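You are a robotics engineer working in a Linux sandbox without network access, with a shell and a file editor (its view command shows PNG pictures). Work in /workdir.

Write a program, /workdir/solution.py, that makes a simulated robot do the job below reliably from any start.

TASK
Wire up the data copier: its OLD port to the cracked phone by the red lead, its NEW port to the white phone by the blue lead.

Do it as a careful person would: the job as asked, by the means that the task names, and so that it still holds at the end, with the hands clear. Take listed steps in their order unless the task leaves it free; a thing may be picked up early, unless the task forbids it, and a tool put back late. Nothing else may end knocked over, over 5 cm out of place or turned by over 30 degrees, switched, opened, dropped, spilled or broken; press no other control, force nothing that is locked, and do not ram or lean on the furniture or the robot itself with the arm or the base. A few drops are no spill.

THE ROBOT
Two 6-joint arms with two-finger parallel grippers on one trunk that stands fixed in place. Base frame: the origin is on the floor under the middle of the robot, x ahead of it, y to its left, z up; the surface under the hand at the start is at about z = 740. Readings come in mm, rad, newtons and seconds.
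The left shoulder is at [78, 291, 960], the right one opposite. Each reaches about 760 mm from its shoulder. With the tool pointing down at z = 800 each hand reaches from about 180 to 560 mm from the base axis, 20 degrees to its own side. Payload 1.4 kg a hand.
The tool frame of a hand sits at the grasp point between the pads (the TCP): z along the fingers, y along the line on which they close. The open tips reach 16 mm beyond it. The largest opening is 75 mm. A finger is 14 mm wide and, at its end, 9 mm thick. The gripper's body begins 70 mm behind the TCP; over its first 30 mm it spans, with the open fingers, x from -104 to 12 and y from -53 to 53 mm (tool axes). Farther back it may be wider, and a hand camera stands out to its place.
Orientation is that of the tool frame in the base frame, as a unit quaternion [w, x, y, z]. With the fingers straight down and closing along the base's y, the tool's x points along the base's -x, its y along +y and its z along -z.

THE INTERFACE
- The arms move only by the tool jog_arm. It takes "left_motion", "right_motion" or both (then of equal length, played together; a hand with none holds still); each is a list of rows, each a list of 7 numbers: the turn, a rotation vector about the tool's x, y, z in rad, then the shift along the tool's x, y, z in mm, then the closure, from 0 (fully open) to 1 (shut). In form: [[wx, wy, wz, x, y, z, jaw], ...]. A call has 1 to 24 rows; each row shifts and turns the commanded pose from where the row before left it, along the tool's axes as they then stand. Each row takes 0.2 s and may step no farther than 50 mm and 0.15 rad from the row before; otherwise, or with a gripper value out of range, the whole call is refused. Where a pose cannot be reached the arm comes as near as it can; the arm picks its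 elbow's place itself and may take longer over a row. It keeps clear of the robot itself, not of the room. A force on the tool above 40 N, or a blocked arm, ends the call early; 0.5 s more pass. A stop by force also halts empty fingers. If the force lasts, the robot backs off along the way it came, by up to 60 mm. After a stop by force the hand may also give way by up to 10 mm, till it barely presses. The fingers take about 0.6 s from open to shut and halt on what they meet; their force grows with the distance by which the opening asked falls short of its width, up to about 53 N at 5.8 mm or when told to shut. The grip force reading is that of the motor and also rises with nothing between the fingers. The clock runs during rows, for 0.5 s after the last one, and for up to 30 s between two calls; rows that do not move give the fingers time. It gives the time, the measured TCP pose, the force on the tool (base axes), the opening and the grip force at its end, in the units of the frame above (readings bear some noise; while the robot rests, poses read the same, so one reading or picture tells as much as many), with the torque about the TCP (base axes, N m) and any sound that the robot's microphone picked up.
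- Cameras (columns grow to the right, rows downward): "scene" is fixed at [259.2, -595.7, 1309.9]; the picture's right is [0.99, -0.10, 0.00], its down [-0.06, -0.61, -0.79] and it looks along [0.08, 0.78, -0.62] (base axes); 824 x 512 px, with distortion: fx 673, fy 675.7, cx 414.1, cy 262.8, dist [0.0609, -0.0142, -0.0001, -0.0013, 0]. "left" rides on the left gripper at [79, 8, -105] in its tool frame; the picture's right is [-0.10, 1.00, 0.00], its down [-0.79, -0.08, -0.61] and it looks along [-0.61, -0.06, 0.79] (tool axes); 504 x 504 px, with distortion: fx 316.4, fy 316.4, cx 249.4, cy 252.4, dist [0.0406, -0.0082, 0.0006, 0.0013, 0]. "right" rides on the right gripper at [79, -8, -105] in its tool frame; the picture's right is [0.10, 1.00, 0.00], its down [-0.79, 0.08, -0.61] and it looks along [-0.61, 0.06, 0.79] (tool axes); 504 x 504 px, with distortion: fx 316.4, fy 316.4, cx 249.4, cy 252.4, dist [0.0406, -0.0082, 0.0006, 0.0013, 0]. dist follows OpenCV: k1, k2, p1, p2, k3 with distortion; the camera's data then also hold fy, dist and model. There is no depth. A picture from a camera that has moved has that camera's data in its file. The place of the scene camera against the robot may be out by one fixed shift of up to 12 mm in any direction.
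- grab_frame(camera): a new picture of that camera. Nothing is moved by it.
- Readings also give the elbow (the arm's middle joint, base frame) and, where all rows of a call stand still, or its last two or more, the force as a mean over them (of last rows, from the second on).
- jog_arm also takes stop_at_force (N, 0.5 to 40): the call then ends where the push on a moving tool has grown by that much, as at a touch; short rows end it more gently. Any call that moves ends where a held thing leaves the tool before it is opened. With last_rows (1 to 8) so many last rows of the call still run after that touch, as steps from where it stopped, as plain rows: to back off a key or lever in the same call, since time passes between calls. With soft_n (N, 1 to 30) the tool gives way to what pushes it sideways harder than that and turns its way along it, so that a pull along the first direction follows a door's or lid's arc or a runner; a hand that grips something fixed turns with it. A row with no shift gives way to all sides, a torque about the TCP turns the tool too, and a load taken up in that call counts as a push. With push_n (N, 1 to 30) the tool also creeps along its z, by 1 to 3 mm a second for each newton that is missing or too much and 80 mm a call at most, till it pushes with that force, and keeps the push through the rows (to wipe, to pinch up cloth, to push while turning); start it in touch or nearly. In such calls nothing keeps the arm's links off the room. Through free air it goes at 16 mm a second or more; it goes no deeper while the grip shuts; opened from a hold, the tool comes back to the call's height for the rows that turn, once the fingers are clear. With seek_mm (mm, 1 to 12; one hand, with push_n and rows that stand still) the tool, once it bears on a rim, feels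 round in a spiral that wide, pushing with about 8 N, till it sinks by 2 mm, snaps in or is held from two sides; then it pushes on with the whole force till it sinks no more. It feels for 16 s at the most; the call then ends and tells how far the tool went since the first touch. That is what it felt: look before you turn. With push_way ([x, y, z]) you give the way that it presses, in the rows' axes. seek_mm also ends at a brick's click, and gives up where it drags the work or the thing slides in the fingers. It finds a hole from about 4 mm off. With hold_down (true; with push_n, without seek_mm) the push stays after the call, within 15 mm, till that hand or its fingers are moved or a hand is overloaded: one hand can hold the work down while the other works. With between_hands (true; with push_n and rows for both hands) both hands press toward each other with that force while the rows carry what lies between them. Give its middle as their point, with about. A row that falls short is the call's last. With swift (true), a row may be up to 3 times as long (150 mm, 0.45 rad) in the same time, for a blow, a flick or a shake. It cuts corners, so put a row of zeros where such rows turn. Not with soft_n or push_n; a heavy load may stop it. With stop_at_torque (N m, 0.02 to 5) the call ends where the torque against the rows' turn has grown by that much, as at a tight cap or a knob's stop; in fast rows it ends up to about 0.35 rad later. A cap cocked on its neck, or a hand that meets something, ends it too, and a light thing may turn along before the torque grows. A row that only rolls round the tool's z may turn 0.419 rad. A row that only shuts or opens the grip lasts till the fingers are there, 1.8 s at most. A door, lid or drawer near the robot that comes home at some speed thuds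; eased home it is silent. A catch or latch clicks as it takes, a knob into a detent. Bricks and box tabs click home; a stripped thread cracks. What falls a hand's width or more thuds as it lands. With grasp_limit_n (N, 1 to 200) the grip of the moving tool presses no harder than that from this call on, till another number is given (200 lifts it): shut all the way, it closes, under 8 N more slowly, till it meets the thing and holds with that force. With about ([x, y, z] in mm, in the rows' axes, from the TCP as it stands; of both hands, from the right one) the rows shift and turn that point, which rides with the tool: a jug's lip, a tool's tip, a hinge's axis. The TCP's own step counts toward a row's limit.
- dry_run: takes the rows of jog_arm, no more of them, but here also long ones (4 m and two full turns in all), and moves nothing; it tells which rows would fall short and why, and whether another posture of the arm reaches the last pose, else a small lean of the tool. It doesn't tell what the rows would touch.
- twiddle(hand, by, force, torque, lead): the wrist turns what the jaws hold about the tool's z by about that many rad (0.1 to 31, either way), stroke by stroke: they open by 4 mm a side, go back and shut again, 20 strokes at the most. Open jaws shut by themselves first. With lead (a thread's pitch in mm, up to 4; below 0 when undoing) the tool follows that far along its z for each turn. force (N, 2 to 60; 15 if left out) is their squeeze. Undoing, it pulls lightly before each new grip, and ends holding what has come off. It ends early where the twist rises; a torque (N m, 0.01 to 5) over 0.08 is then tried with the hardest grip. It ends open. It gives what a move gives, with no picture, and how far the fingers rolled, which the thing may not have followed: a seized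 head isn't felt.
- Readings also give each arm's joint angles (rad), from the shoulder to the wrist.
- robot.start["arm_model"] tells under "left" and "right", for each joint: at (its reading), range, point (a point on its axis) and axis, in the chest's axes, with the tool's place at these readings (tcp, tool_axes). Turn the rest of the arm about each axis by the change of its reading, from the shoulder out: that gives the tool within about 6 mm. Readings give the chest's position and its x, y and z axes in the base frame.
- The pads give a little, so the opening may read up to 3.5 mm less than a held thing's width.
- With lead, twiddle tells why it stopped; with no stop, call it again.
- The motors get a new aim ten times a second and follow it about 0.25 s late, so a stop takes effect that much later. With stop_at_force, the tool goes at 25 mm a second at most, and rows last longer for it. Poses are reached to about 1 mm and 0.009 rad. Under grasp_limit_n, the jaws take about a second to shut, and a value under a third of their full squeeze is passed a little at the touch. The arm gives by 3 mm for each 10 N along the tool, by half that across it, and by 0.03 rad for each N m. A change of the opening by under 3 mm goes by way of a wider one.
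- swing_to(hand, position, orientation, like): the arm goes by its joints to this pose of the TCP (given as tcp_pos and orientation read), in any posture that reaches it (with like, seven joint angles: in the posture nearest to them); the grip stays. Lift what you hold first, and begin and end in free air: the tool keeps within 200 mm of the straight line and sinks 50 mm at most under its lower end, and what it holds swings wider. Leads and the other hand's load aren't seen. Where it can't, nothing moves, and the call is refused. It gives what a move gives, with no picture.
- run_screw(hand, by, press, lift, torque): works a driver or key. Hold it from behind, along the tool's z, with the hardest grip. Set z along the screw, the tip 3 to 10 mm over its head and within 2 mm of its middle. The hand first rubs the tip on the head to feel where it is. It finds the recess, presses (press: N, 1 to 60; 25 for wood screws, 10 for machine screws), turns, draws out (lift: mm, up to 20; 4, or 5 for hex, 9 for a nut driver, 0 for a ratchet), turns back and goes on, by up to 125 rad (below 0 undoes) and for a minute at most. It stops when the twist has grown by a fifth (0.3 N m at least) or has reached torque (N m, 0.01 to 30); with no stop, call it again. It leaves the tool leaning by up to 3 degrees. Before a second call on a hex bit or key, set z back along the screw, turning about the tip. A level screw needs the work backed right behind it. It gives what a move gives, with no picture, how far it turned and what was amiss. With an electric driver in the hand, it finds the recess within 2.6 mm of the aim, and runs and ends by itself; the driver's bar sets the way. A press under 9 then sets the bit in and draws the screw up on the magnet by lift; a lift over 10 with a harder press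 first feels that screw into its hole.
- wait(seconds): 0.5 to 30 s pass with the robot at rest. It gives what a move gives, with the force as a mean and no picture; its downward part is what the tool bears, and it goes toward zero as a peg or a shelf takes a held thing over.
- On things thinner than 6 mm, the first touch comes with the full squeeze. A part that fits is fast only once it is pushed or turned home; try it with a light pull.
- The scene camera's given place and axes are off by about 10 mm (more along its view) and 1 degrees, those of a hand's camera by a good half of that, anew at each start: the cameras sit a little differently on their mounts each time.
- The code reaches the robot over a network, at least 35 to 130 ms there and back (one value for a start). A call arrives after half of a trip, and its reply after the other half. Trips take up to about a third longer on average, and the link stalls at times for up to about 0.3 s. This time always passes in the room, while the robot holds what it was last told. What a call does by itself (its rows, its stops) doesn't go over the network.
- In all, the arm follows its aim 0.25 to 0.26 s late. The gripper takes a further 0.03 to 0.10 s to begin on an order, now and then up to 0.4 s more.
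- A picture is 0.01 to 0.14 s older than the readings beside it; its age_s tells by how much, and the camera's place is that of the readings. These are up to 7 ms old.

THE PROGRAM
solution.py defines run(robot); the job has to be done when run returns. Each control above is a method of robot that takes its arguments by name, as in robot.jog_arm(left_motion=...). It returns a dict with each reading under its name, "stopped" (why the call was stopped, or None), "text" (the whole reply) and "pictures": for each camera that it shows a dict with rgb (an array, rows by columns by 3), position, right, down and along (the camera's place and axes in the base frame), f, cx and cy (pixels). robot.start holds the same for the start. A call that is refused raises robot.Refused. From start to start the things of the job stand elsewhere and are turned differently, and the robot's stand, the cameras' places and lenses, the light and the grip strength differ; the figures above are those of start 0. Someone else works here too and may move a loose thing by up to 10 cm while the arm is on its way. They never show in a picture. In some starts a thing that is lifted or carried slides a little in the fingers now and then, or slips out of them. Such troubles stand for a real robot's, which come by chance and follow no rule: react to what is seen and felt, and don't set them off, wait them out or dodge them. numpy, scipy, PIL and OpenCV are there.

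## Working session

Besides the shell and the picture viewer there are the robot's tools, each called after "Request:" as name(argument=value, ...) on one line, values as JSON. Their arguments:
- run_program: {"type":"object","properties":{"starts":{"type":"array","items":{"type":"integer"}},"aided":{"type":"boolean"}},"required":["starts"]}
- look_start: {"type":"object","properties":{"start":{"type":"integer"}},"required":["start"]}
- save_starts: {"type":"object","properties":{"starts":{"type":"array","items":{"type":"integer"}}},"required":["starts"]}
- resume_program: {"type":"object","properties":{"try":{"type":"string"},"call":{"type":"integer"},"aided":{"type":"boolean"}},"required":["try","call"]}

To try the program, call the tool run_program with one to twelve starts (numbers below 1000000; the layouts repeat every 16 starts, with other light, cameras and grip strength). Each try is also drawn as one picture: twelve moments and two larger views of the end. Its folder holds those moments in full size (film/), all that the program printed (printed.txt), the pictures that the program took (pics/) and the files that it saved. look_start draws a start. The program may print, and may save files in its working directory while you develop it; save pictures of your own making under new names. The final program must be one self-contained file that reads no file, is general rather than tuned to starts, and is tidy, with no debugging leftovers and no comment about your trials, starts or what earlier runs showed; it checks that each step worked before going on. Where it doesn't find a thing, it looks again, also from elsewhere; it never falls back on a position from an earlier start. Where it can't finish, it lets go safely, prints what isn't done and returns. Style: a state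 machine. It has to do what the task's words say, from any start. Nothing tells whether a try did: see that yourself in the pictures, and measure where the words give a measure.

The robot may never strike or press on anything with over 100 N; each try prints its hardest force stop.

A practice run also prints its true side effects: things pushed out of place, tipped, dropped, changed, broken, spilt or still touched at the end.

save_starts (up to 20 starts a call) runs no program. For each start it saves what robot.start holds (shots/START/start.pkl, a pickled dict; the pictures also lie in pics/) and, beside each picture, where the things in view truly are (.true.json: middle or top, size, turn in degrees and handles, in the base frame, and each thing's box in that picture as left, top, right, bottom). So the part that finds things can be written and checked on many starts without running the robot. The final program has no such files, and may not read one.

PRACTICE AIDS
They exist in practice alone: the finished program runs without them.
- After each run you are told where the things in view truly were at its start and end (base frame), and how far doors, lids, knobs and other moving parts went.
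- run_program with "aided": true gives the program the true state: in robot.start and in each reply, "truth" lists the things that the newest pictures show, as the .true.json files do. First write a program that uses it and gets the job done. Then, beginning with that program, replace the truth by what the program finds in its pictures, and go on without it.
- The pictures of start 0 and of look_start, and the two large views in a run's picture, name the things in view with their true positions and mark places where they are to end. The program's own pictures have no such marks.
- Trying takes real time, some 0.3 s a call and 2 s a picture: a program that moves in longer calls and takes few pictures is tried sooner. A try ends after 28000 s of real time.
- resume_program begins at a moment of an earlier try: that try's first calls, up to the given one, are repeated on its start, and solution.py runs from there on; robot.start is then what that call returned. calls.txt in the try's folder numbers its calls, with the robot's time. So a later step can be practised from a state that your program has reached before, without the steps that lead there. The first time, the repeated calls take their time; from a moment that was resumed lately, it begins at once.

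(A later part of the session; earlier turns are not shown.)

```bash
cd /workdir && ls && wc -l trace.py.txt vis.py models.py arm.py world.py sight.py plan.py rig.py job.py dev.py
```

```text
arm.py
ba.py
ba2.py
cal0.py
calls.py
crops.py
dev.py
e1.py
e1r.py
e2r.py
e3r.py
ev.sh
exp.sh
explib.py
geo.py
job.py
mk.sh
models.py
mont.py
off.py
old
pic.py
pics
plan.py
plot.py
rig.py
runs
seg.sh
shapes.py
shots
show.py
sight.py
solution.py
st1.py
st2.py
start0
t1.py
t10.py
t11.py
t12.py
t13.py
t14.py
t15.py
t16.py
t17.py
t18.py
t19.py
t2.py
t20.py
t21.py
t22.py
t23.py
t24.py
t25.py
t26.py
t27.py
t28.py
t29.py
t3.py
t30.py
t31.py
t32.py
t33.py
t34.py
t35.py
t36.py
t37.py
t38.py
t39.py
t4.py
t40.py
t41.py
t42.py
t5.py
t6.py
t7.py
t8.py
t9.py
tmp
torq.py
tr.py
trace.py.txt
vis.py
world.py
x1.py
x2.py
   26 trace.py.txt
  213 vis.py
   65 models.py
   42 arm.py
  194 world.py
  210 sight.py
  365 plan.py
   80 rig.py
  403 job.py
   30 dev.py
 1628 total
```

```bash
cd /workdir && cat job.py
```

```text
from rig import *

ROUNDS = 7       # times that a plug may be taken up
TOUCH = 3.0      # N with which a tip feels for its port
TUG = 3.0        # N of the light pull that tries a plug
ROLL, PITCH, YAW = 2 * DEGREE * np.eye(3)
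PUSHES = ((12, PITCH), (14, YAW), (14, ROLL), (16, PITCH), (18, YAW), (18, ROLL), (20, PITCH), (23, YAW), (23, PITCH))


class Job:
    """A state machine: each state is a method that gives the next state."""

    def __init__(self, robot):
        self.robot, self.world = robot, World(robot.start)
        self.hands = {side: Hand(robot, self.world, side) for side in SIDES}
        self.name = self.grip = self.hold = self.towing = self.origin = None
        self.rounds, self.setbacks, self.faults, self.hands_seen = dict.fromkeys(PLUGS, 0), 0, [], set()

    def run(self, state):
        while state:
            try:
                trace.state(self, state)
                state = state()
            except (Setback, self.robot.Refused) as setback:
                print(f'{self.name or "survey"}: {setback}')
                trace('SETBACK', setback)
                self.setbacks += 1
                state = self.recover if self.setbacks < 10 else self.report

    # Looking

    @property
    def hand(self):
        return self.hands[self.world.side]

    def use(self, side):
        """Puts this arm to work, with the other one out of its way."""
        if side != self.world.side:
            self.hand.travel(REST[self.world.side])
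            self.world.side = side

    def study(self, picture):
        """Learns from a picture of the hand at work where its camera and the devices are."""
        world = self.world
        if world.side not in self.hands_seen and not world.held and sight_hand(world, picture):
            self.hands_seen.add(world.side)
        register(world, picture)
        if not self.surveyed():
            sight_devices(world, picture)
        return picture

    def surveyed(self):
        return all(name in self.world.poses for name in DEVICES)

    def look(self):
        side = self.world.side
        return self.study(Picture(self.robot.grab_frame(camera=side)['pictures'][side]))

    def views(self, points, distance=250, each=1):
        """Takes pictures of these points on the table, one after the other."""
        for point in points:
            sides = sorted(SIDES, key=lambda side: side != self.world.side)
            for side, tool in islice(view_poses(self.world, np.r_[point[:2], TABLE_Z], distance, sides), each):
                self.use(side)
                self.hand.jaw = 0.0
                self.hand.go(tool)
                yield self.look()

    def find(self, name):
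        """Looks for a plug: where it was last seen, in its port, then all along the devices."""
        world, port = self.world, self.world.port(name)
        last = world.poses.setdefault(name, laid_flat(port @ frame((-100, 0, 0)), PLUGS[name].kind))
        places = [(x, y, 0) for x in (-110, -20, -200) for y in (0, 120, -120, 240, -240)]
        for picture in self.views([last[:3, 3], *apply(port, places)]):
            if name in sight_lying(world, picture, PLUGS[name].colour) or self.sight_in_port(picture, name):
                return True
        return False

    def sight_in_port(self, picture, name):
        return sight_near(self.world, picture, name, self.world.port(name) @ frame((-2, 0, 0)), IN_PORT)

    def seen_home(self, picture, name):
        """Whether the picture shows this plug all the way in its port."""
        world = self.world
        if not self.sight_in_port(picture, name):
            return False
        depth, *_, yaw = offset(world.port(name), world.poses[name])
        trace('  home', name, trace.score, deg(offset(world.port(name), world.poses[name])))
        return depth > -1.4 and abs(yaw) < 2.5 * DEGREE

    # Holding

    def gripping(self):
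        return bool(self.world.held) and self.hand.width > PLUGS[self.name].kind.width / 2

    def check_grip(self):
        if not self.gripping():
            raise Setback('the plug is not between the fingers')

    def watch(self, must_see=False):
        """Measures the held plug against the devices; gives the place of its tip."""
        self.check_grip()
        world = self.world
        if not sight_held(world, self.look(), self.hold) and must_see:
            raise Setback('the plug is not seen in the fingers')
        if np.linalg.norm(offset(self.hold, world.poses[self.name]) * (1, 0, 1, 0, 30, 0)) > 2.5:
            trace('  slid', deg(offset(self.hold, world.poses[self.name])))
            self.hold = world.poses[self.name]
        trace.held(self)
        return self.tip_place()

    def held_grip(self):
        return Grip(self.world.side, inverse(self.world.poses[self.name]), PLUGS[self.name].kind.width + 14)

    def tip(self):
        """The tip of the held plug in the tool frame."""
        return apply(self.world.poses[self.name], (PLUGS[self.name].kind.shell_length, 0, 0))

    def tip_place(self):
        """Where the tip is against the port's mouth: how deep, how far left and how high."""
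        return apply(inverse(self.world.port(self.name)) @ self.world.tool(), self.tip())

    def at_port(self):
        place = self.tip_place()
        return place[0] > -3 and np.abs(place).max() < 15

    def aim(self, place, lean=(0, 0, 0)):
        return port_pose(self.world, self.name, self.held_grip(), place, lean)

    def pressing(self, place, newtons, lean=(0, 0, 0)):
        """The command under which the tip, at this place, pushes along the port."""
        return self.hand.command_for(self.aim(place, lean), newtons * self.world.port(self.name)[:3, 0], self.tip())

    def rock(self, place, newtons, lean):
        """Pushes while rocking the plug to and fro about its tip, then eases off."""
        way = [self.pressing(place, newtons, way * lean) for way in (0, 1, 1, -1, -1, 1, 1, -1, -1, 0)]
        self.hand.play(way + [self.pressing(place, TOUCH)], 45)
        trace('  rock', newtons, lean.argmax(), np.array(place))

    def snapped(self):
        return self.hand.heard.rfind('snap') > self.hand.heard.rfind('pop')

    def let_go(self):
        """Opens the fingers and lifts them off the plug."""
        world, hand = self.world, self.hand
        if world.held:
            pose, world.held = world.pose(self.name), None
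            world.place(self.name, pose, LYING)
        hand.set_opening(max(hand.width, PLUGS[self.name].kind.width + 14))
        hand.steer(raised(world.tool(), 35), 12)

    def rank(self, name):
        """The red lead goes first, and of a lead the end with less room, since moving one end moves the other."""
        return PLUGS[name].colour != RED, self.world.port(name)[0, 3]

    def too_early(self):
        """Whether the other end of the lead at hand is to go in before this one."""
        partner = PLUGS[self.name].partner
        return partner not in self.world.seated and self.rank(partner) < self.rank(self.name) and self.rounds[partner] < ROUNDS

    def go_on(self):
        """The state in which to go on with a plug that is held in free air."""
        return self.tow if self.setbacks < 3 else self.set_down

    # States

    def begin(self):
        """Reads the start's pictures and moves the left arm aside."""
        for self.world.side in ('right', 'left'):
            self.study(Picture(self.robot.start['pictures'][self.world.side]))
        self.use('right')
        return self.survey

    def survey(self):
        """Finds the three devices, and measures from above how near they stand to the arms' plate."""
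        world = self.world
        self.use('right')
        self.hand.go(OVERVIEW)
        picture = self.look()
        sight_plate(world, picture)
        if self.surveyed():
            for colour in (RED, BLUE):
                sight_lying(world, picture, colour)
            return self.make_room
        scene = Picture(self.robot.start['pictures']['scene'])
        hints = [pose[:3, 3] for pose in copier_guesses(scene, scene.told)]
        for _ in self.views(hints + list(product((420, 560), (0, -200, 200))), 340, each=2):
            if self.surveyed():
                return self.survey
        print('The copier and the two phones were not all found.')
        return self.withdraw

    def make_room(self):
        """Takes up the wide blue plug if it lies where the red lead, once it is in, would bar the fingers."""
        world, name = self.world, 'wide blue plug'
        self.name = name
        if self.find(name) and not any(useful_grips(at_turn_of(world, name), name, [])):
            self.grip = next(useful_grips(world, name, []), None)
            if self.grip and self.find(PLUGS[name].partner):
                trace.grip(self)
                return self.grasp
        return self.choose

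    def choose(self):
        """Takes the next plug."""
        for name in sorted(PLUGS, key=self.rank):
            if name not in self.world.seated and self.rounds[name] < ROUNDS:
                self.name, self.grip, self.setbacks = name, None, 0
                self.rounds[name] += 1
                return self.locate
        return self.inspect

    def locate(self):
        """Finds the lead's loose plugs and a grip. One that is out of reach is to be drawn out by the other."""
        world = self.world
        unseen = [end for end in (PLUGS[self.name].partner, self.name) if end not in world.seated and not self.find(end)]
        self.name, self.grip, self.towing = plan_take(world, self.name, unseen, self.faults)
        world.seated.discard(self.name)
        if not self.grip:
            raise Setback('neither end of the lead can be taken')
        trace.grip(self)
        if self.grip.side != world.side:
            self.use(self.grip.side)
            self.find(self.name)
        return self.grasp

    def grasp(self):
        """Comes down on the plug, looking again at each step, and takes it."""
        world, name, kind = self.world, self.name, PLUGS[self.name].kind
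        self.use(self.grip.side)
        hand, lying = self.hand, on_table(world.poses[name])
        pose, low = laid_flat(world.poses[name], kind) if lying else world.poses[name], -1.5 * lying
        hand.jaw = 1 - self.grip.opening / 75
        hand.go(raised(pose @ self.grip.tool, 55))
        for turn, height in enumerate((30, 12, low, low, 5, low, 5, low, None)):
            picture, before = self.look(), pose
            seen = sight_near(world, picture, name, pose, LYING if lying else IN_PORT, 12)
            if not seen and name not in sight_lying(world, picture, PLUGS[name].colour):
                raise Setback('the plug is no longer where it was')
            pose = laid_flat(world.poses[name], kind) if lying else world.poses[name]
            if np.linalg.norm(offset(before, pose) * (1, 1, 0, 0, 0, 60)) > 25:
                raise Setback('the plug has been moved')
            miss = (inverse(pose) @ world.tool() - self.grip.tool)[:3, 3]
            trace('  miss', miss, trace.fit, trace.score)
            trace.plug(world, name)
            if height is None or (np.abs(miss) < np.array([1.9, 3.5, 1.1]) * (1 + 0.2 * max(0, turn - 3))).all():
                break
            hand.steer(raised(pose @ self.grip.tool, height))
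        if (np.abs(miss) > (5, 7, 3.5)).any():
            raise Setback('the hand does not get to the plug')
        hand.set_opening(0)
        self.hold, world.held = squared(inverse(world.tool()) @ pose, inverse(self.grip.tool)), name
        self.origin = pose if lying else None
        world.place(name, self.hold, IN_HAND)
        trace('  width', hand.width)
        self.check_grip()
        if not lying:
            return self.draw_out
        hand.steer(raised(world.tool(), 30))
        self.watch(must_see=True)
        return self.tow

    def tow(self):
        """Draws the lead's other end, if it is stranded, out to where a hand can take it."""
        tow, self.towing = self.towing, None
        if tow:
            trace('  tow to', apply(inverse(self.world.poses['copier']), [tow.goal[:3, 3], tow.arrival[:3, 3]]).ravel())
            self.hand.go(tow.goal @ self.grip.tool, 15)
            self.world.poses[PLUGS[self.name].partner] = tow.arrival
            self.watch()
        return self.set_down if self.too_early() else self.carry

    def carry(self):
        """Brings the tip before the port in steps that shrink, so that the joints' friction is learned."""
        self.hand.heard = ''
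        for place in APPROACH:
            if not can_insert(self.world, self.name, self.held_grip(), gap=-2.0, spare=0.04):
                return self.set_down
            if place == APPROACH[0]:
                self.hand.go(self.aim(place), 20)
            else:
                self.hand.steer(self.aim(place))
            self.watch()
        return self.enter

    def enter(self):
        """Slides the tip over the face, pressing lightly, till it sinks into the port."""
        aim = np.zeros(3)
        for turn in range(16):
            self.hand.play([self.pressing(aim, TOUCH)], 8)
            place = self.watch()
            if np.abs(place[1:]).max() < 1.4:
                self.rock(aim, 7 if place[0] < 2.5 else 10, (PITCH, YAW)[turn % 2])
                place = self.watch()
                if place[0] > 3.5:
                    return self.seat
            aim[1:] -= np.clip(2 * place[1:], -3, 3)
            if np.abs(place[1:]).max() > 10 or np.abs(aim).max() > 13:
                break
        raise Setback('the tip did not find the port')

    def seat(self):
        """Rocks the plug home, pushing harder each time, and once more after it has snapped in."""
        place = self.tip_place()
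        for newtons, lean in PUSHES:
            last = self.snapped()
            self.rock((place[0] + 1, 0, 0), newtons, lean)
            place = self.watch()
            if place[0] < 3 or np.abs(place[1:]).max() > 2.5:
                raise Setback('the tip has left the port')
            if last and self.snapped():
                return self.release
        if not self.snapped() and place[0] < PLUGS[self.name].kind.shell_length - 0.8:
            raise Setback('the plug did not snap in')
        return self.release

    def release(self):
        """Tries the plug with a light pull, lets go of it and sees that it stays."""
        world, depth = self.world, self.tip_place()[0]
        self.hand.heard = ''
        self.hand.play([self.pressing((depth, 0, 0), newtons) for newtons in (-TUG, -TUG, 0)], 15)
        if 'pop' in self.hand.heard or self.watch()[0] < depth - 2:
            raise Setback('the plug came out again')
        self.let_go()
        if self.seen_home(self.look(), self.name) or any(self.seen_home(picture, self.name) for picture in self.views([world.port(self.name)[:3, 3]], 200, 2)):
            world.poses[self.name] = world.port(self.name)
            world.seated.add(self.name)
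        return self.choose

    def draw_out(self):
        """Draws the held plug back from its port."""
        for newtons in (0, 6, 10, 14, 18):
            self.hand.play([self.pressing((-8, 0, 0), -newtons)], 10)
            if self.watch()[0] < -3:
                self.hand.steer(self.aim(APPROACH[0]))
                return self.go_on()
        raise Setback('the plug does not come out')

    def set_down(self):
        """Lays the plug where a better grip can be taken, or where it waits for the lead's other end; else where it lay."""
        world, hand, name, grip = self.world, self.hand, self.name, self.held_grip()
        places = waiting_places(world, name) if self.too_early() else table_places(world, name)
        places = [place for place in places if can_grasp(world, name, place, grip, 2)]
        place = next(chain(handy_places(world, name, places), places), self.origin)
        if place is None:
            raise Setback('there is no place to lay the plug')
        trace('  lay at', deg(offset(world.poses['copier'], place)))
        hand.go(raised(place @ grip.tool, 20), 20)
        for height in (8, 0):
            self.watch()
            hand.steer(raised(place @ self.held_grip().tool, height))
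        self.let_go()
        return self.choose

    def recover(self):
        """After a setback: tries the port again, then lays the plug down; an empty hand rises and starts anew."""
        if not self.surveyed():
            return self.survey
        if self.grip and self.setbacks == 1:
            self.faults.append(self.grip)
        if self.gripping() and self.setbacks < 6:
            return self.draw_out if self.at_port() else self.go_on()
        if self.gripping() and not self.at_port():
            self.hand.steer(raised(self.world.tool(), TABLE_Z + 5 - self.world.pose(self.name)[2, 3]))
        if self.name:
            self.let_go()
        return self.choose

    def inspect(self):
        """Looks once more at each plug that was pushed home, and takes up again any that is not."""
        world, sure = self.world, set()
        for name in PLUGS:
            for picture in self.views([world.port(name)[:3, 3]] if name in world.seated - sure else [], 200, 3):
                if self.seen_home(picture, name):
                    sure.add(name)
                    break
        undone, world.seated = world.seated - sure, sure
        return self.choose if undone else self.withdraw

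    def withdraw(self):
        """Takes the hands clear."""
        self.hand.travel(REST[self.world.side])
        return self.report

    def report(self):
        for name, plug in PLUGS.items():
            if name not in self.world.seated:
                print(f'Not done: the {name} is not in the {plug.device}.')
        if len(self.world.seated) == len(PLUGS):
            print('All four plugs are home.')


def squared(hold, meant):
    """A plug's pose in the tool frame once the fingers have centred it and turned it parallel to them."""
    across = np.array([0, np.sign(meant[1, 1]), 0])
    along = np.cross(across, hold[:3, 2])
    along /= np.linalg.norm(along)
    return frame(hold[:3, 3] * (1, 0, 1), np.c_[along, across, np.cross(along, across)])


def run(robot):
    job = Job(robot)
    job.run(job.begin)
```

```bash
cd /workdir && cat plan.py
```

```text
from sight import *
from functools import lru_cache
from itertools import chain, islice, product

TILTS = (28, 34, 40, 22, 46, 15, 8, 4, 0, -8, -15, -22)  # of the fingers toward the plug's tip, the best first
REST = {'left': np.array([0.1, 0.0, 1.8, 1.3, 1.57, 0.0]), 'right': np.array([-1.4, 0.0, 1.7, 1.3, 1.57, 0.0])}
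# A finger's outline (x, z, thickness) as it meets things, which is bulkier than it looks.
FINGER_STEPS = [(7, -58, 25), (7, -12.5, 10), (7, 17, 9), (-7, 17, 9), (-7, 5.3, 10), (-31.3, 5.3, 10), (-31.3, -12.5, 16),
                (-49.5, -12.5, 16), (-49.5, -32, 25), (-104, -32, 25), (-104, -58, 25)]
# The wall beside the devices and the neighbouring work behind them, in the copier's frame.
OUT_OF_BOUNDS = [((-600, 430, 0), (600, 600, 900)), ((270, -800, 0), (600, -350, 270))]
APPROACH = ((-10, 0, 18), (-8, 0, 7), (-6, 0, 1), (-4, 0, 0))  # places of the tip before its port
LEAD_WIDTH = 170.0  # between a lead's plugs when it lies at ease
LEAD_TRAIL = 275.0  # between them when one begins to trail after the other
LEAD_SPAN = {SMALL: 298.0, WIDE: 335.0}  # between them when one of this kind is dragged along
TURNS = (0, -15, 15, -27, 27)  # degrees by which the open fingers may stand askew to a plug
Grip = namedtuple('Grip', 'side tool opening')  # the arm, the tool's pose in the plug's frame, the fingers' gap beforehand
Tow = namedtuple('Tow', 'goal arrival')  # the poses to which the held plug is taken and the other end is drawn


def leaning(position, yaw, tilt):
    """A tool pose with the fingers pointing down, leaning by tilt toward the direction yaw."""
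    return frame(position, rotation((0, 0, yaw)) @ rotation((0, -tilt, 0)) @ np.diag([-1.0, 1, -1]))


OVERVIEW = leaning((310, -190, 960), -72 * DEGREE, -6 * DEGREE)  # from here the right camera sees the plate's edge and the table


def raised(pose, height):
    return frame((0, 0, height)) @ pose


def laid_flat(pose, kind):
    """The pose in which a plug would lie on the table under this one."""
    return level(*pose[:2, 3], TABLE_Z + kind.height / 2, yaw_of(pose))


def apart(pose, other):
    """How far apart two poses are, seen from above."""
    return np.linalg.norm(pose[:2, 3] - other[:2, 3])


def on_table(pose):
    return pose[2, 3] < TABLE_Z + 20


def grips(kind):
    """Ways to hold a plug by its sides with the fingertips level with its underside, the best first."""
    for tilt, side in product(np.array(TILTS) * DEGREE, SIDES):
        sine, cosine = np.sin(tilt), np.cos(tilt)
        height = 17 * cosine + 7 * abs(sine) - kind.height / 2
        yield Grip(side, leaning((-kind.grip - 16 * sine, 0, height), 0, tilt), kind.width + 19)


def varied(kind, ways, turns):
    """These grips turned round the plug, which the closing fingers will swing into line, and then with less opening."""
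    ways, pivot = list(ways), frame((kind.grip, 0, 0))
    swings = [inverse(pivot) @ level(0, 0, 0, turn * DEGREE) @ pivot for turn in turns]
    return ([grip._replace(tool=swing @ grip.tool) for swing, grip in product(swings, ways)]
            + [grip._replace(opening=kind.width + 11) for grip in ways])


@lru_cache(maxsize=None)
def hand_balls(side, opening):
    """Balls (x, y, z, radius) in the tool frame that cover the fingers, and others for the rest of the hand."""
    def line(first, last, count, radius):
        return np.c_[np.linspace(first, last, count), np.full(count, radius)]
    fingers = []
    for way, outer in product((1, -1), (0, 1)):
        corners = [(x, way * (opening / 2 + outer * thickness), z) for x, z, thickness in FINGER_STEPS]
        fingers += [line(a, b, 10, 0) for a, b in zip(corners, corners[1:])]
    body = [line((-90, y, z), (0, y, z), 7, 12) for y in (-45, 45) for z in (-75, -90)]
    body += [line((-44, 0, -100), (-44, 0, -175), 5, 34), line((0, 0, -122), (70, 0, -122), 7, 12)]
    camera = frame((86, 8.5 if side == 'left' else -8.5, -114.5), rotation((0, -38 * DEGREE, 0)))
    body += [line(*apply(camera, [(x, -11, z), (x, 11, z)]), 4, 1) for x, z in product((-11, 0, 11), repeat=2)]
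    return np.vstack(fingers), np.vstack(body)


def obstacles(world, side, ignored=None):
    """Boxes (pose, lowest corner, highest corner) of which this arm must keep clear; the first two are the robot's.

    The last ones are the plugs that are home and the loop of a lead that has both its ends in.
    """
    other = SIDES[side == 'left']
    boxes = [(world.poses['plate'], (-170, -430, -900), (163, 425, -101)), (world.poses['plate'], (-60, -360, -101), (115, 360, 60)),
             (world.tool(other, REST[other]), (-120, -80, -300), (115, 80, 35))]
    if 'copier' in world.poses:
        boxes += [(world.poses['copier'], low, high) for low, high in [((0, -65, 0), (89, 65, 60)), *OUT_OF_BOUNDS]]
    for name in DEVICES[1:]:
        if name in world.poses:
            boxes += [(world.poses[name], (0, -38, 0), (156, 38, 40.7)), (world.poses[name], (66, -46, 0), (105, 46, 38))]
    for name in sorted(world.seated - {ignored}):
        boxes.append((world.poses[name], (-85, -9, -8), (0, 9, 5)))
        if PLUGS[name].kind is WIDE and PLUGS[name].partner in world.seated - {ignored}:
            half = offset(world.poses[name], world.poses[PLUGS[name].partner])[1] / 2
            boxes += [(world.poses[name] @ level(-66, half, 0, yaw), (0, -22, -40), (abs(half) + 6, 22, 12 * np.cos(yaw)))
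                      for yaw in np.arange(90, 271, 30) * DEGREE]
    return boxes


def clearance(boxes, balls):
    gaps = []
    for pose, low, high in boxes:
        local = apply(inverse(pose), balls[:, :3])
        beyond = np.maximum(low - local, local - high)
        gaps.append((np.linalg.norm(beyond.clip(0), axis=1) + beyond.max(1).clip(max=0) - balls[:, 3]).min())
    return min(gaps)


def placed(tool, balls):
    return np.c_[apply(tool, balls[:, :3]), balls[:, 3]]


def hand_clearance(boxes, side, tool, opening):
    """The least gap between the hand and the boxes or the table; the fingertips may touch the table."""
    fingers, body = (placed(tool, balls) for balls in hand_balls(side, round(opening)))
    above = min((body[:, 2] - body[:, 3]).min() - TABLE_Z - 8, fingers[:, 2].min() - TABLE_Z + 8)
    return min(above, clearance(boxes, np.vstack([fingers, body])))


def arm_clearance(world, boxes, side, joints):
    """The least gap between forearm or wrist and the boxes, and between the hand and the robot itself.

    The robot guards its own body by the joints' readings, so the hand must be clear of the plate by these too.
    """
    guard = clearance(boxes[:2], placed(world.chains[side].pose(joints), hand_balls(side, 75)[1])) - 3
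    tool, links, _ = world.chains[side].walk(joints + world.joint_errors[side])
    own = np.linalg.norm(np.linspace(links[1], links[2], 8) - apply(tool, (86, 0, -114)), axis=1).min() - 65
    middles = apply(world.stand(side), np.vstack([np.linspace(links[2], links[3], 6), links[4]]))
    return min(guard, own, clearance(boxes, np.c_[middles, np.full(len(middles), 45)]))


def reachable(world, side, tools, opening, ignored=None, gap=1.0, spare=0.1):
    """Whether the arm can take all these tool poses, clear of everything and with some joint travel to spare.

    A nearly straight elbow counts as lack of travel, since the arm can then neither reach on nor measure well.
    """
    boxes, (low, high) = obstacles(world, side, ignored), world.chains[side].limits.T
    if any(hand_clearance(boxes, side, tool, opening) < gap for tool in tools):
        return False
    for tool in tools:
        joints, miss = world.joints_for(side, tool)
        if miss > 0.5 or min((joints - low).min(), (high - joints).min(), (joints[2] - 0.2) / 3) < spare:
            return False
        if arm_clearance(world, boxes, side, joints) < min(gap, 6):
            return False
    return True


def can_grasp(world, name, pose, grip, gap=4.0):
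    """Whether a plug at this pose can be taken, or let go, with this grip, and the plate does not hide it."""
    tool = pose @ grip.tool
    sight = np.linspace((tool @ world.poses[grip.side, 'mount'])[:3, 3], apply(pose, (-30, 0, 0)), 30)
    if clearance(obstacles(world, grip.side)[:1], np.c_[sight, np.zeros(30)]) < 0:
        return False
    return reachable(world, grip.side, [tool, raised(tool, 25), raised(tool, 55)], grip.opening, name, gap)


def port_pose(world, name, grip, place, lean=(0, 0, 0)):
    """The tool pose that brings the tip to this place against the port's mouth, turned about the tip by lean."""
    return world.port(name) @ frame(place, rotation(lean)) @ frame((-PLUGS[name].kind.shell_length, 0, 0)) @ grip.tool


def can_insert(world, name, grip, gap=0.0, spare=0.1):
    """Whether a plug held with this grip can be pushed home and let go."""
    home, way = world.port(name) @ grip.tool, [port_pose(world, name, grip, place) for place in APPROACH]
    return reachable(world, grip.side, [home, *way, raised(home, 40)], 28, name, gap, spare)


def direct_grips(world, name):
    """The grips with which this plug can be pushed home: first those with room to spare, then the tight ones."""
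    ranked = []
    for grip in grips(PLUGS[name].kind):
        if can_insert(world, name, grip, -1.0):
            faults = [not can_insert(world, name, grip, gap, spare) for gap, spare in ((1, 0.1), (2.5, 0.1), (-1, 0.2))]
            ranked.append((sum(faults), grip))
    least = min((faults for faults, _ in ranked), default=0)
    return [grip for faults, grip in sorted(ranked, key=lambda entry: entry[0]) if faults <= least + 1]


def table_places(world, name):
    """Free places on the table in front of the devices, those in line with this plug's port first.

    Places come last that would shove the lead's other end, and those that would pull at it are left out.
    """
    others = {other: apply(world.poses[other], (-15, 0, 0)) for other in PLUGS if other != name and other in world.poses}
    ranked = []
    for turn, x, y in product((0, -25, 25, -45, 45), (-60, -95, -130, -160, -185), range(-160, 200, 40)):
        place = laid_flat(world.port(name) @ level(x, y, 0, turn * DEGREE), PLUGS[name].kind)
        gaps = {other: np.linalg.norm((apply(place, (-15, 0, 0)) - spot)[:2]) for other, spot in others.items()}
        span = gaps.get(PLUGS[name].partner, LEAD_WIDTH)
        if min(gaps.values(), default=100) > 60 and span < LEAD_SPAN[SMALL]:
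            ranked.append((np.linalg.norm((x, y, 2 * turn)) + 4 * max(0, 0.8 * LEAD_WIDTH - span), place))
    return [place for _, place in sorted(ranked, key=lambda entry: entry[0])]


def waiting_places(world, name):
    """Places where a plug can wait at ease while the other end of its lead goes in, the nearest first."""
    here, there = world.pose(name)[:2, 3], world.poses[PLUGS[name].partner][:2, 3]
    wanted = there + LEAD_WIDTH * (here - there) / np.linalg.norm(here - there)
    places = [place for place in table_places(world, name) if np.linalg.norm(place[:2, 3] - there) > 0.9 * LEAD_WIDTH]
    return sorted(places, key=lambda place: np.linalg.norm(place[:2, 3] - wanted))


def at_turn_of(world, name):
    """The world as it will be when this plug's turn comes: for a blue one, with the red lead in."""
    twin, before = world.copy(), [other for other, plug in PLUGS.items() if plug.colour == RED != PLUGS[name].colour]
    twin.seated = world.seated.union(before)
    twin.poses.update({other: world.port(other) for other in before})
    return twin


def handy_places(world, name, places):
    """Those of these places from which the plug, at its turn, can be taken straight to its port."""
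    world = at_turn_of(world, name)
    direct = direct_grips(world, name)
    for place in places:
        shifted = [place @ frame(step) for step in ((-10, 8, 0), (-10, -8, 0), (10, 0, 0))]
        if any(all(can_grasp(world, name, pose, grip) for pose in shifted) for grip in direct):
            yield place


def by_blame(ways, faults):
    """These grips, with those last that are among the faults, the grips with which something has gone wrong."""
    return sorted(ways, key=lambda grip: sum(grip.side == fault.side and np.allclose(grip.tool, fault.tool) for fault in faults))


def port_grips(world, name, faults):
    """The grips for a plug where it is that also serve for its port."""
    kind, pose, direct = PLUGS[name].kind, world.poses[name], direct_grips(world, name)
    if not on_table(pose):
        return by_blame([grip._replace(opening=kind.width + 14) for grip in direct], faults)
    return (grip for grip in by_blame(varied(kind, direct, TURNS), faults) if can_grasp(world, name, pose, grip))


def useful_grips(world, name, faults):
    """The grips for a plug where it is: first those that serve for its port, then those that can move it."""
    yield from port_grips(world, name, faults)
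    kind, places = PLUGS[name].kind, None
    for grip in by_blame(varied(kind, grips(kind), (*TURNS, 180, 155, 205)), faults):
        if can_grasp(world, name, world.poses[name], grip, 2.5):
            places = list(islice(handy_places(world, name, table_places(world, name)), 16)) if places is None else places
            if any(can_grasp(world, name, place, grip, 6) for place in places):
                yield grip


def brushing_grips(world, name, faults):
    """The grips for a plug just outside the other lead's loop, if the fingers may brush that soft cord aside."""
    twin = world.copy()
    twin.seated = {other for other in world.seated if PLUGS[other].kind is WIDE}
    tail = np.array([[*apply(world.poses[name], (-PLUGS[name].kind.length, 0, 0)), 0]])
    return useful_grips(twin, name, faults) if clearance(obstacles(world, world.side)[3:], tail) > 0 else []


def cramped(world, name, pose):
    """Whether a plug at this pose lies too near the arms' plate for an easy grip."""
    return apply(inverse(world.poses['plate']) @ pose, (-PLUGS[name].kind.grip, 0, 0))[0] < 225


def tow_ways(world, stranded):
    """Ways to draw a plug by its lead into the middle of where it can be taken to its port, the surest first."""
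    copier, kind, lies = world.poses['copier'], PLUGS[stranded].kind, world.poses[stranded][:3, 3]
    direct, ways = varied(kind, direct_grips(world, stranded)[:4], (0, -20, 20)), []
    places = [laid_flat(copier @ frame((x, y, 0)), kind) for x, y in product(range(-170, -20, 20), range(-240, 260, 20))]
    handy = [np.linalg.norm(place[:3, 3] - lies) < 280 and any(can_grasp(world, stranded, place, grip) for grip in direct) for place in places]
    sureness = cv2.blur(np.reshape(handy, (8, -1)).astype(float), (3, 3), borderType=cv2.BORDER_CONSTANT).ravel() * handy
    for place, sure in zip(places, sureness):
        drawn = np.linalg.norm(place[:3, 3] - lies)
        if sure > 0.3 and drawn > 70:
            cord = np.linspace(place[:3, 3], place[:3, 3] + (place[:3, 3] - lies) * LEAD_SPAN[kind] / drawn, 12)
            x, y, _ = apply(inverse(copier), cord).T
            if np.ptp(x) < 0.8 * np.ptp(y) and x[-1] > -200 and abs(y[-1]) < 350 and not ((x > -12) & (np.abs(y) < 80)).any():
                yaws = yaw_of(copier) + np.sign(y[-1] - y[0]) * np.array([45, 20, 70, 0]) * DEGREE
                ways += [(drawn / 1000 - sure, Tow(level(*cord[-1, :2], TABLE_Z + 75, yaw), place)) for yaw in yaws]
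    return [tow for _, tow in sorted(ways, key=lambda way: way[0])]


def plan_tow(world, name, ways, must_rest):
    """One of these grips and a tow by which this plug draws out its lead's other end.

    With must_rest, the grip must also let the plug be laid down afterwards, well apart from that end.
    """
    rests = {}
    for tow, (index, grip) in product(tow_ways(world, PLUGS[name].partner) if ways else [], enumerate(ways)):
        if reachable(world, grip.side, [tow.goal @ grip.tool], 20, gap=10):
            if must_rest and index not in rests:
                rests[index] = [place for place in table_places(world, name) if can_grasp(world, name, place, grip)]
            if not must_rest or any(apart(place, tow.arrival) > LEAD_WIDTH for place in rests[index]):
                return grip, tow
    return None, None


def plan_take(world, name, unseen, faults):
    """The next thing to do for this plug: which end of its lead to take, how, and whether that is to tow the other."""
    partner = PLUGS[name].partner
    loose = partner not in world.seated
    if loose:
        tries = [(name, useful_grips, False), (partner, useful_grips, True)]
        if cramped(world, name, world.poses[name]):
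            tries.reverse()
        if partner in unseen or apart(world.poses[partner], world.port(name)) > LEAD_TRAIL or not any(useful_grips(world, partner, faults)):
            tries.insert(0, (name, port_grips, True))
        tries.append((partner, useful_grips, False))
    else:
        tries = [(name, useful_grips, False), (name, brushing_grips, False), (partner, port_grips, True)]
    for end, source, towing in tries:
        ways = [] if end in unseen else list(islice(source(world, end, faults), 8 if towing else 1))
        grip, tow = plan_tow(world, end, ways, loose and end == partner) if towing else (next(iter(ways), None), None)
        if grip:
            return end, grip, tow
    return name, None, None


def view_poses(world, point, distance, sides):
    """Arms and tool poses, one for each heading, that show a point on the table above the fingers."""
    ahead = yaw_of(world.poses['copier']) if 'copier' in world.poses else np.arctan2(point[1], point[0])
    for side, turn in product(sides, (0, -40, 40, -75, 75)):
        in_tool = apply(world.poses[side, 'mount'], (0, -0.3 * distance, distance))
        for tilt in (15, 28, 0, 40, -12):
            tool = leaning(point, ahead + turn * DEGREE, tilt * DEGREE) @ frame(-in_tool)
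            if reachable(world, side, [tool], 75, gap=15):
                yield side, tool
                break


def route(world, side, goal, opening):
    """Joint waypoints by which the arm gets to the goal's joints, over whatever stands in the way.

    A plug is carried along a straight line, so that its cord does not sweep the table.
    """
    boxes, (low, high) = obstacles(world, side), world.chains[side].limits.T
    carrying = world.held and side == world.side

    def gap(joints):
        tool = world.tool(side, joints)
        gaps = [hand_clearance(boxes, side, tool, opening), arm_clearance(world, boxes, side, joints)]
        if carrying:
            gaps.append(clearance(boxes, np.c_[apply(tool @ world.poses[world.held], [(0, 0, 0), (6, 0, 0)]), (8, 6)]))
        return min(gaps)

    def stop_at(tool):
        return np.clip(world.joints_for(side, tool)[0], low + 0.03, high - 0.03)

    def over(joints, height, out):
        tool = world.tool(side, joints)
        return frame((out, 0, max(0, TABLE_Z + height - tool[2, 3]))) @ tool

    def margin(way):
        stops = [start] + way
        line = np.vstack([np.linspace(a, b, 12) for a, b in zip(stops, stops[1:])])
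        gone = np.abs(line - start).max(1), np.abs(line - goal).max(1)
        wanted = np.minimum(10, np.minimum(gap(start) - 2 + 25 * gone[0], gap(goal) - 2 + 25 * gone[1]))
        return min(gap(joints) - least for joints, least in zip(line, wanted))

    start, tried = world.joints[side], []
    for height, out in sorted(product((62, 90, 130, 180, 240), (0, 35, 80)), key=lambda detour: detour[0] + 2 * detour[1]):
        first, last = over(start, height, out), over(goal, height, out)
        line = [nudge(first, share * offset(first, last)) for share in np.linspace(0, 1, 5 if carrying else 2)]
        way = [stop_at(tool) for tool in (over(start, 62, 0), *line, over(goal, 62, 0))] + [goal]
        tried.append((margin(way), way))
        if tried[-1][0] >= 0:
            break
    trace.route = len(tried), round(max(m for m, _ in tried), 1)
    best, way = max(tried, key=lambda option: option[0])
    return way if best > -8 else None
```

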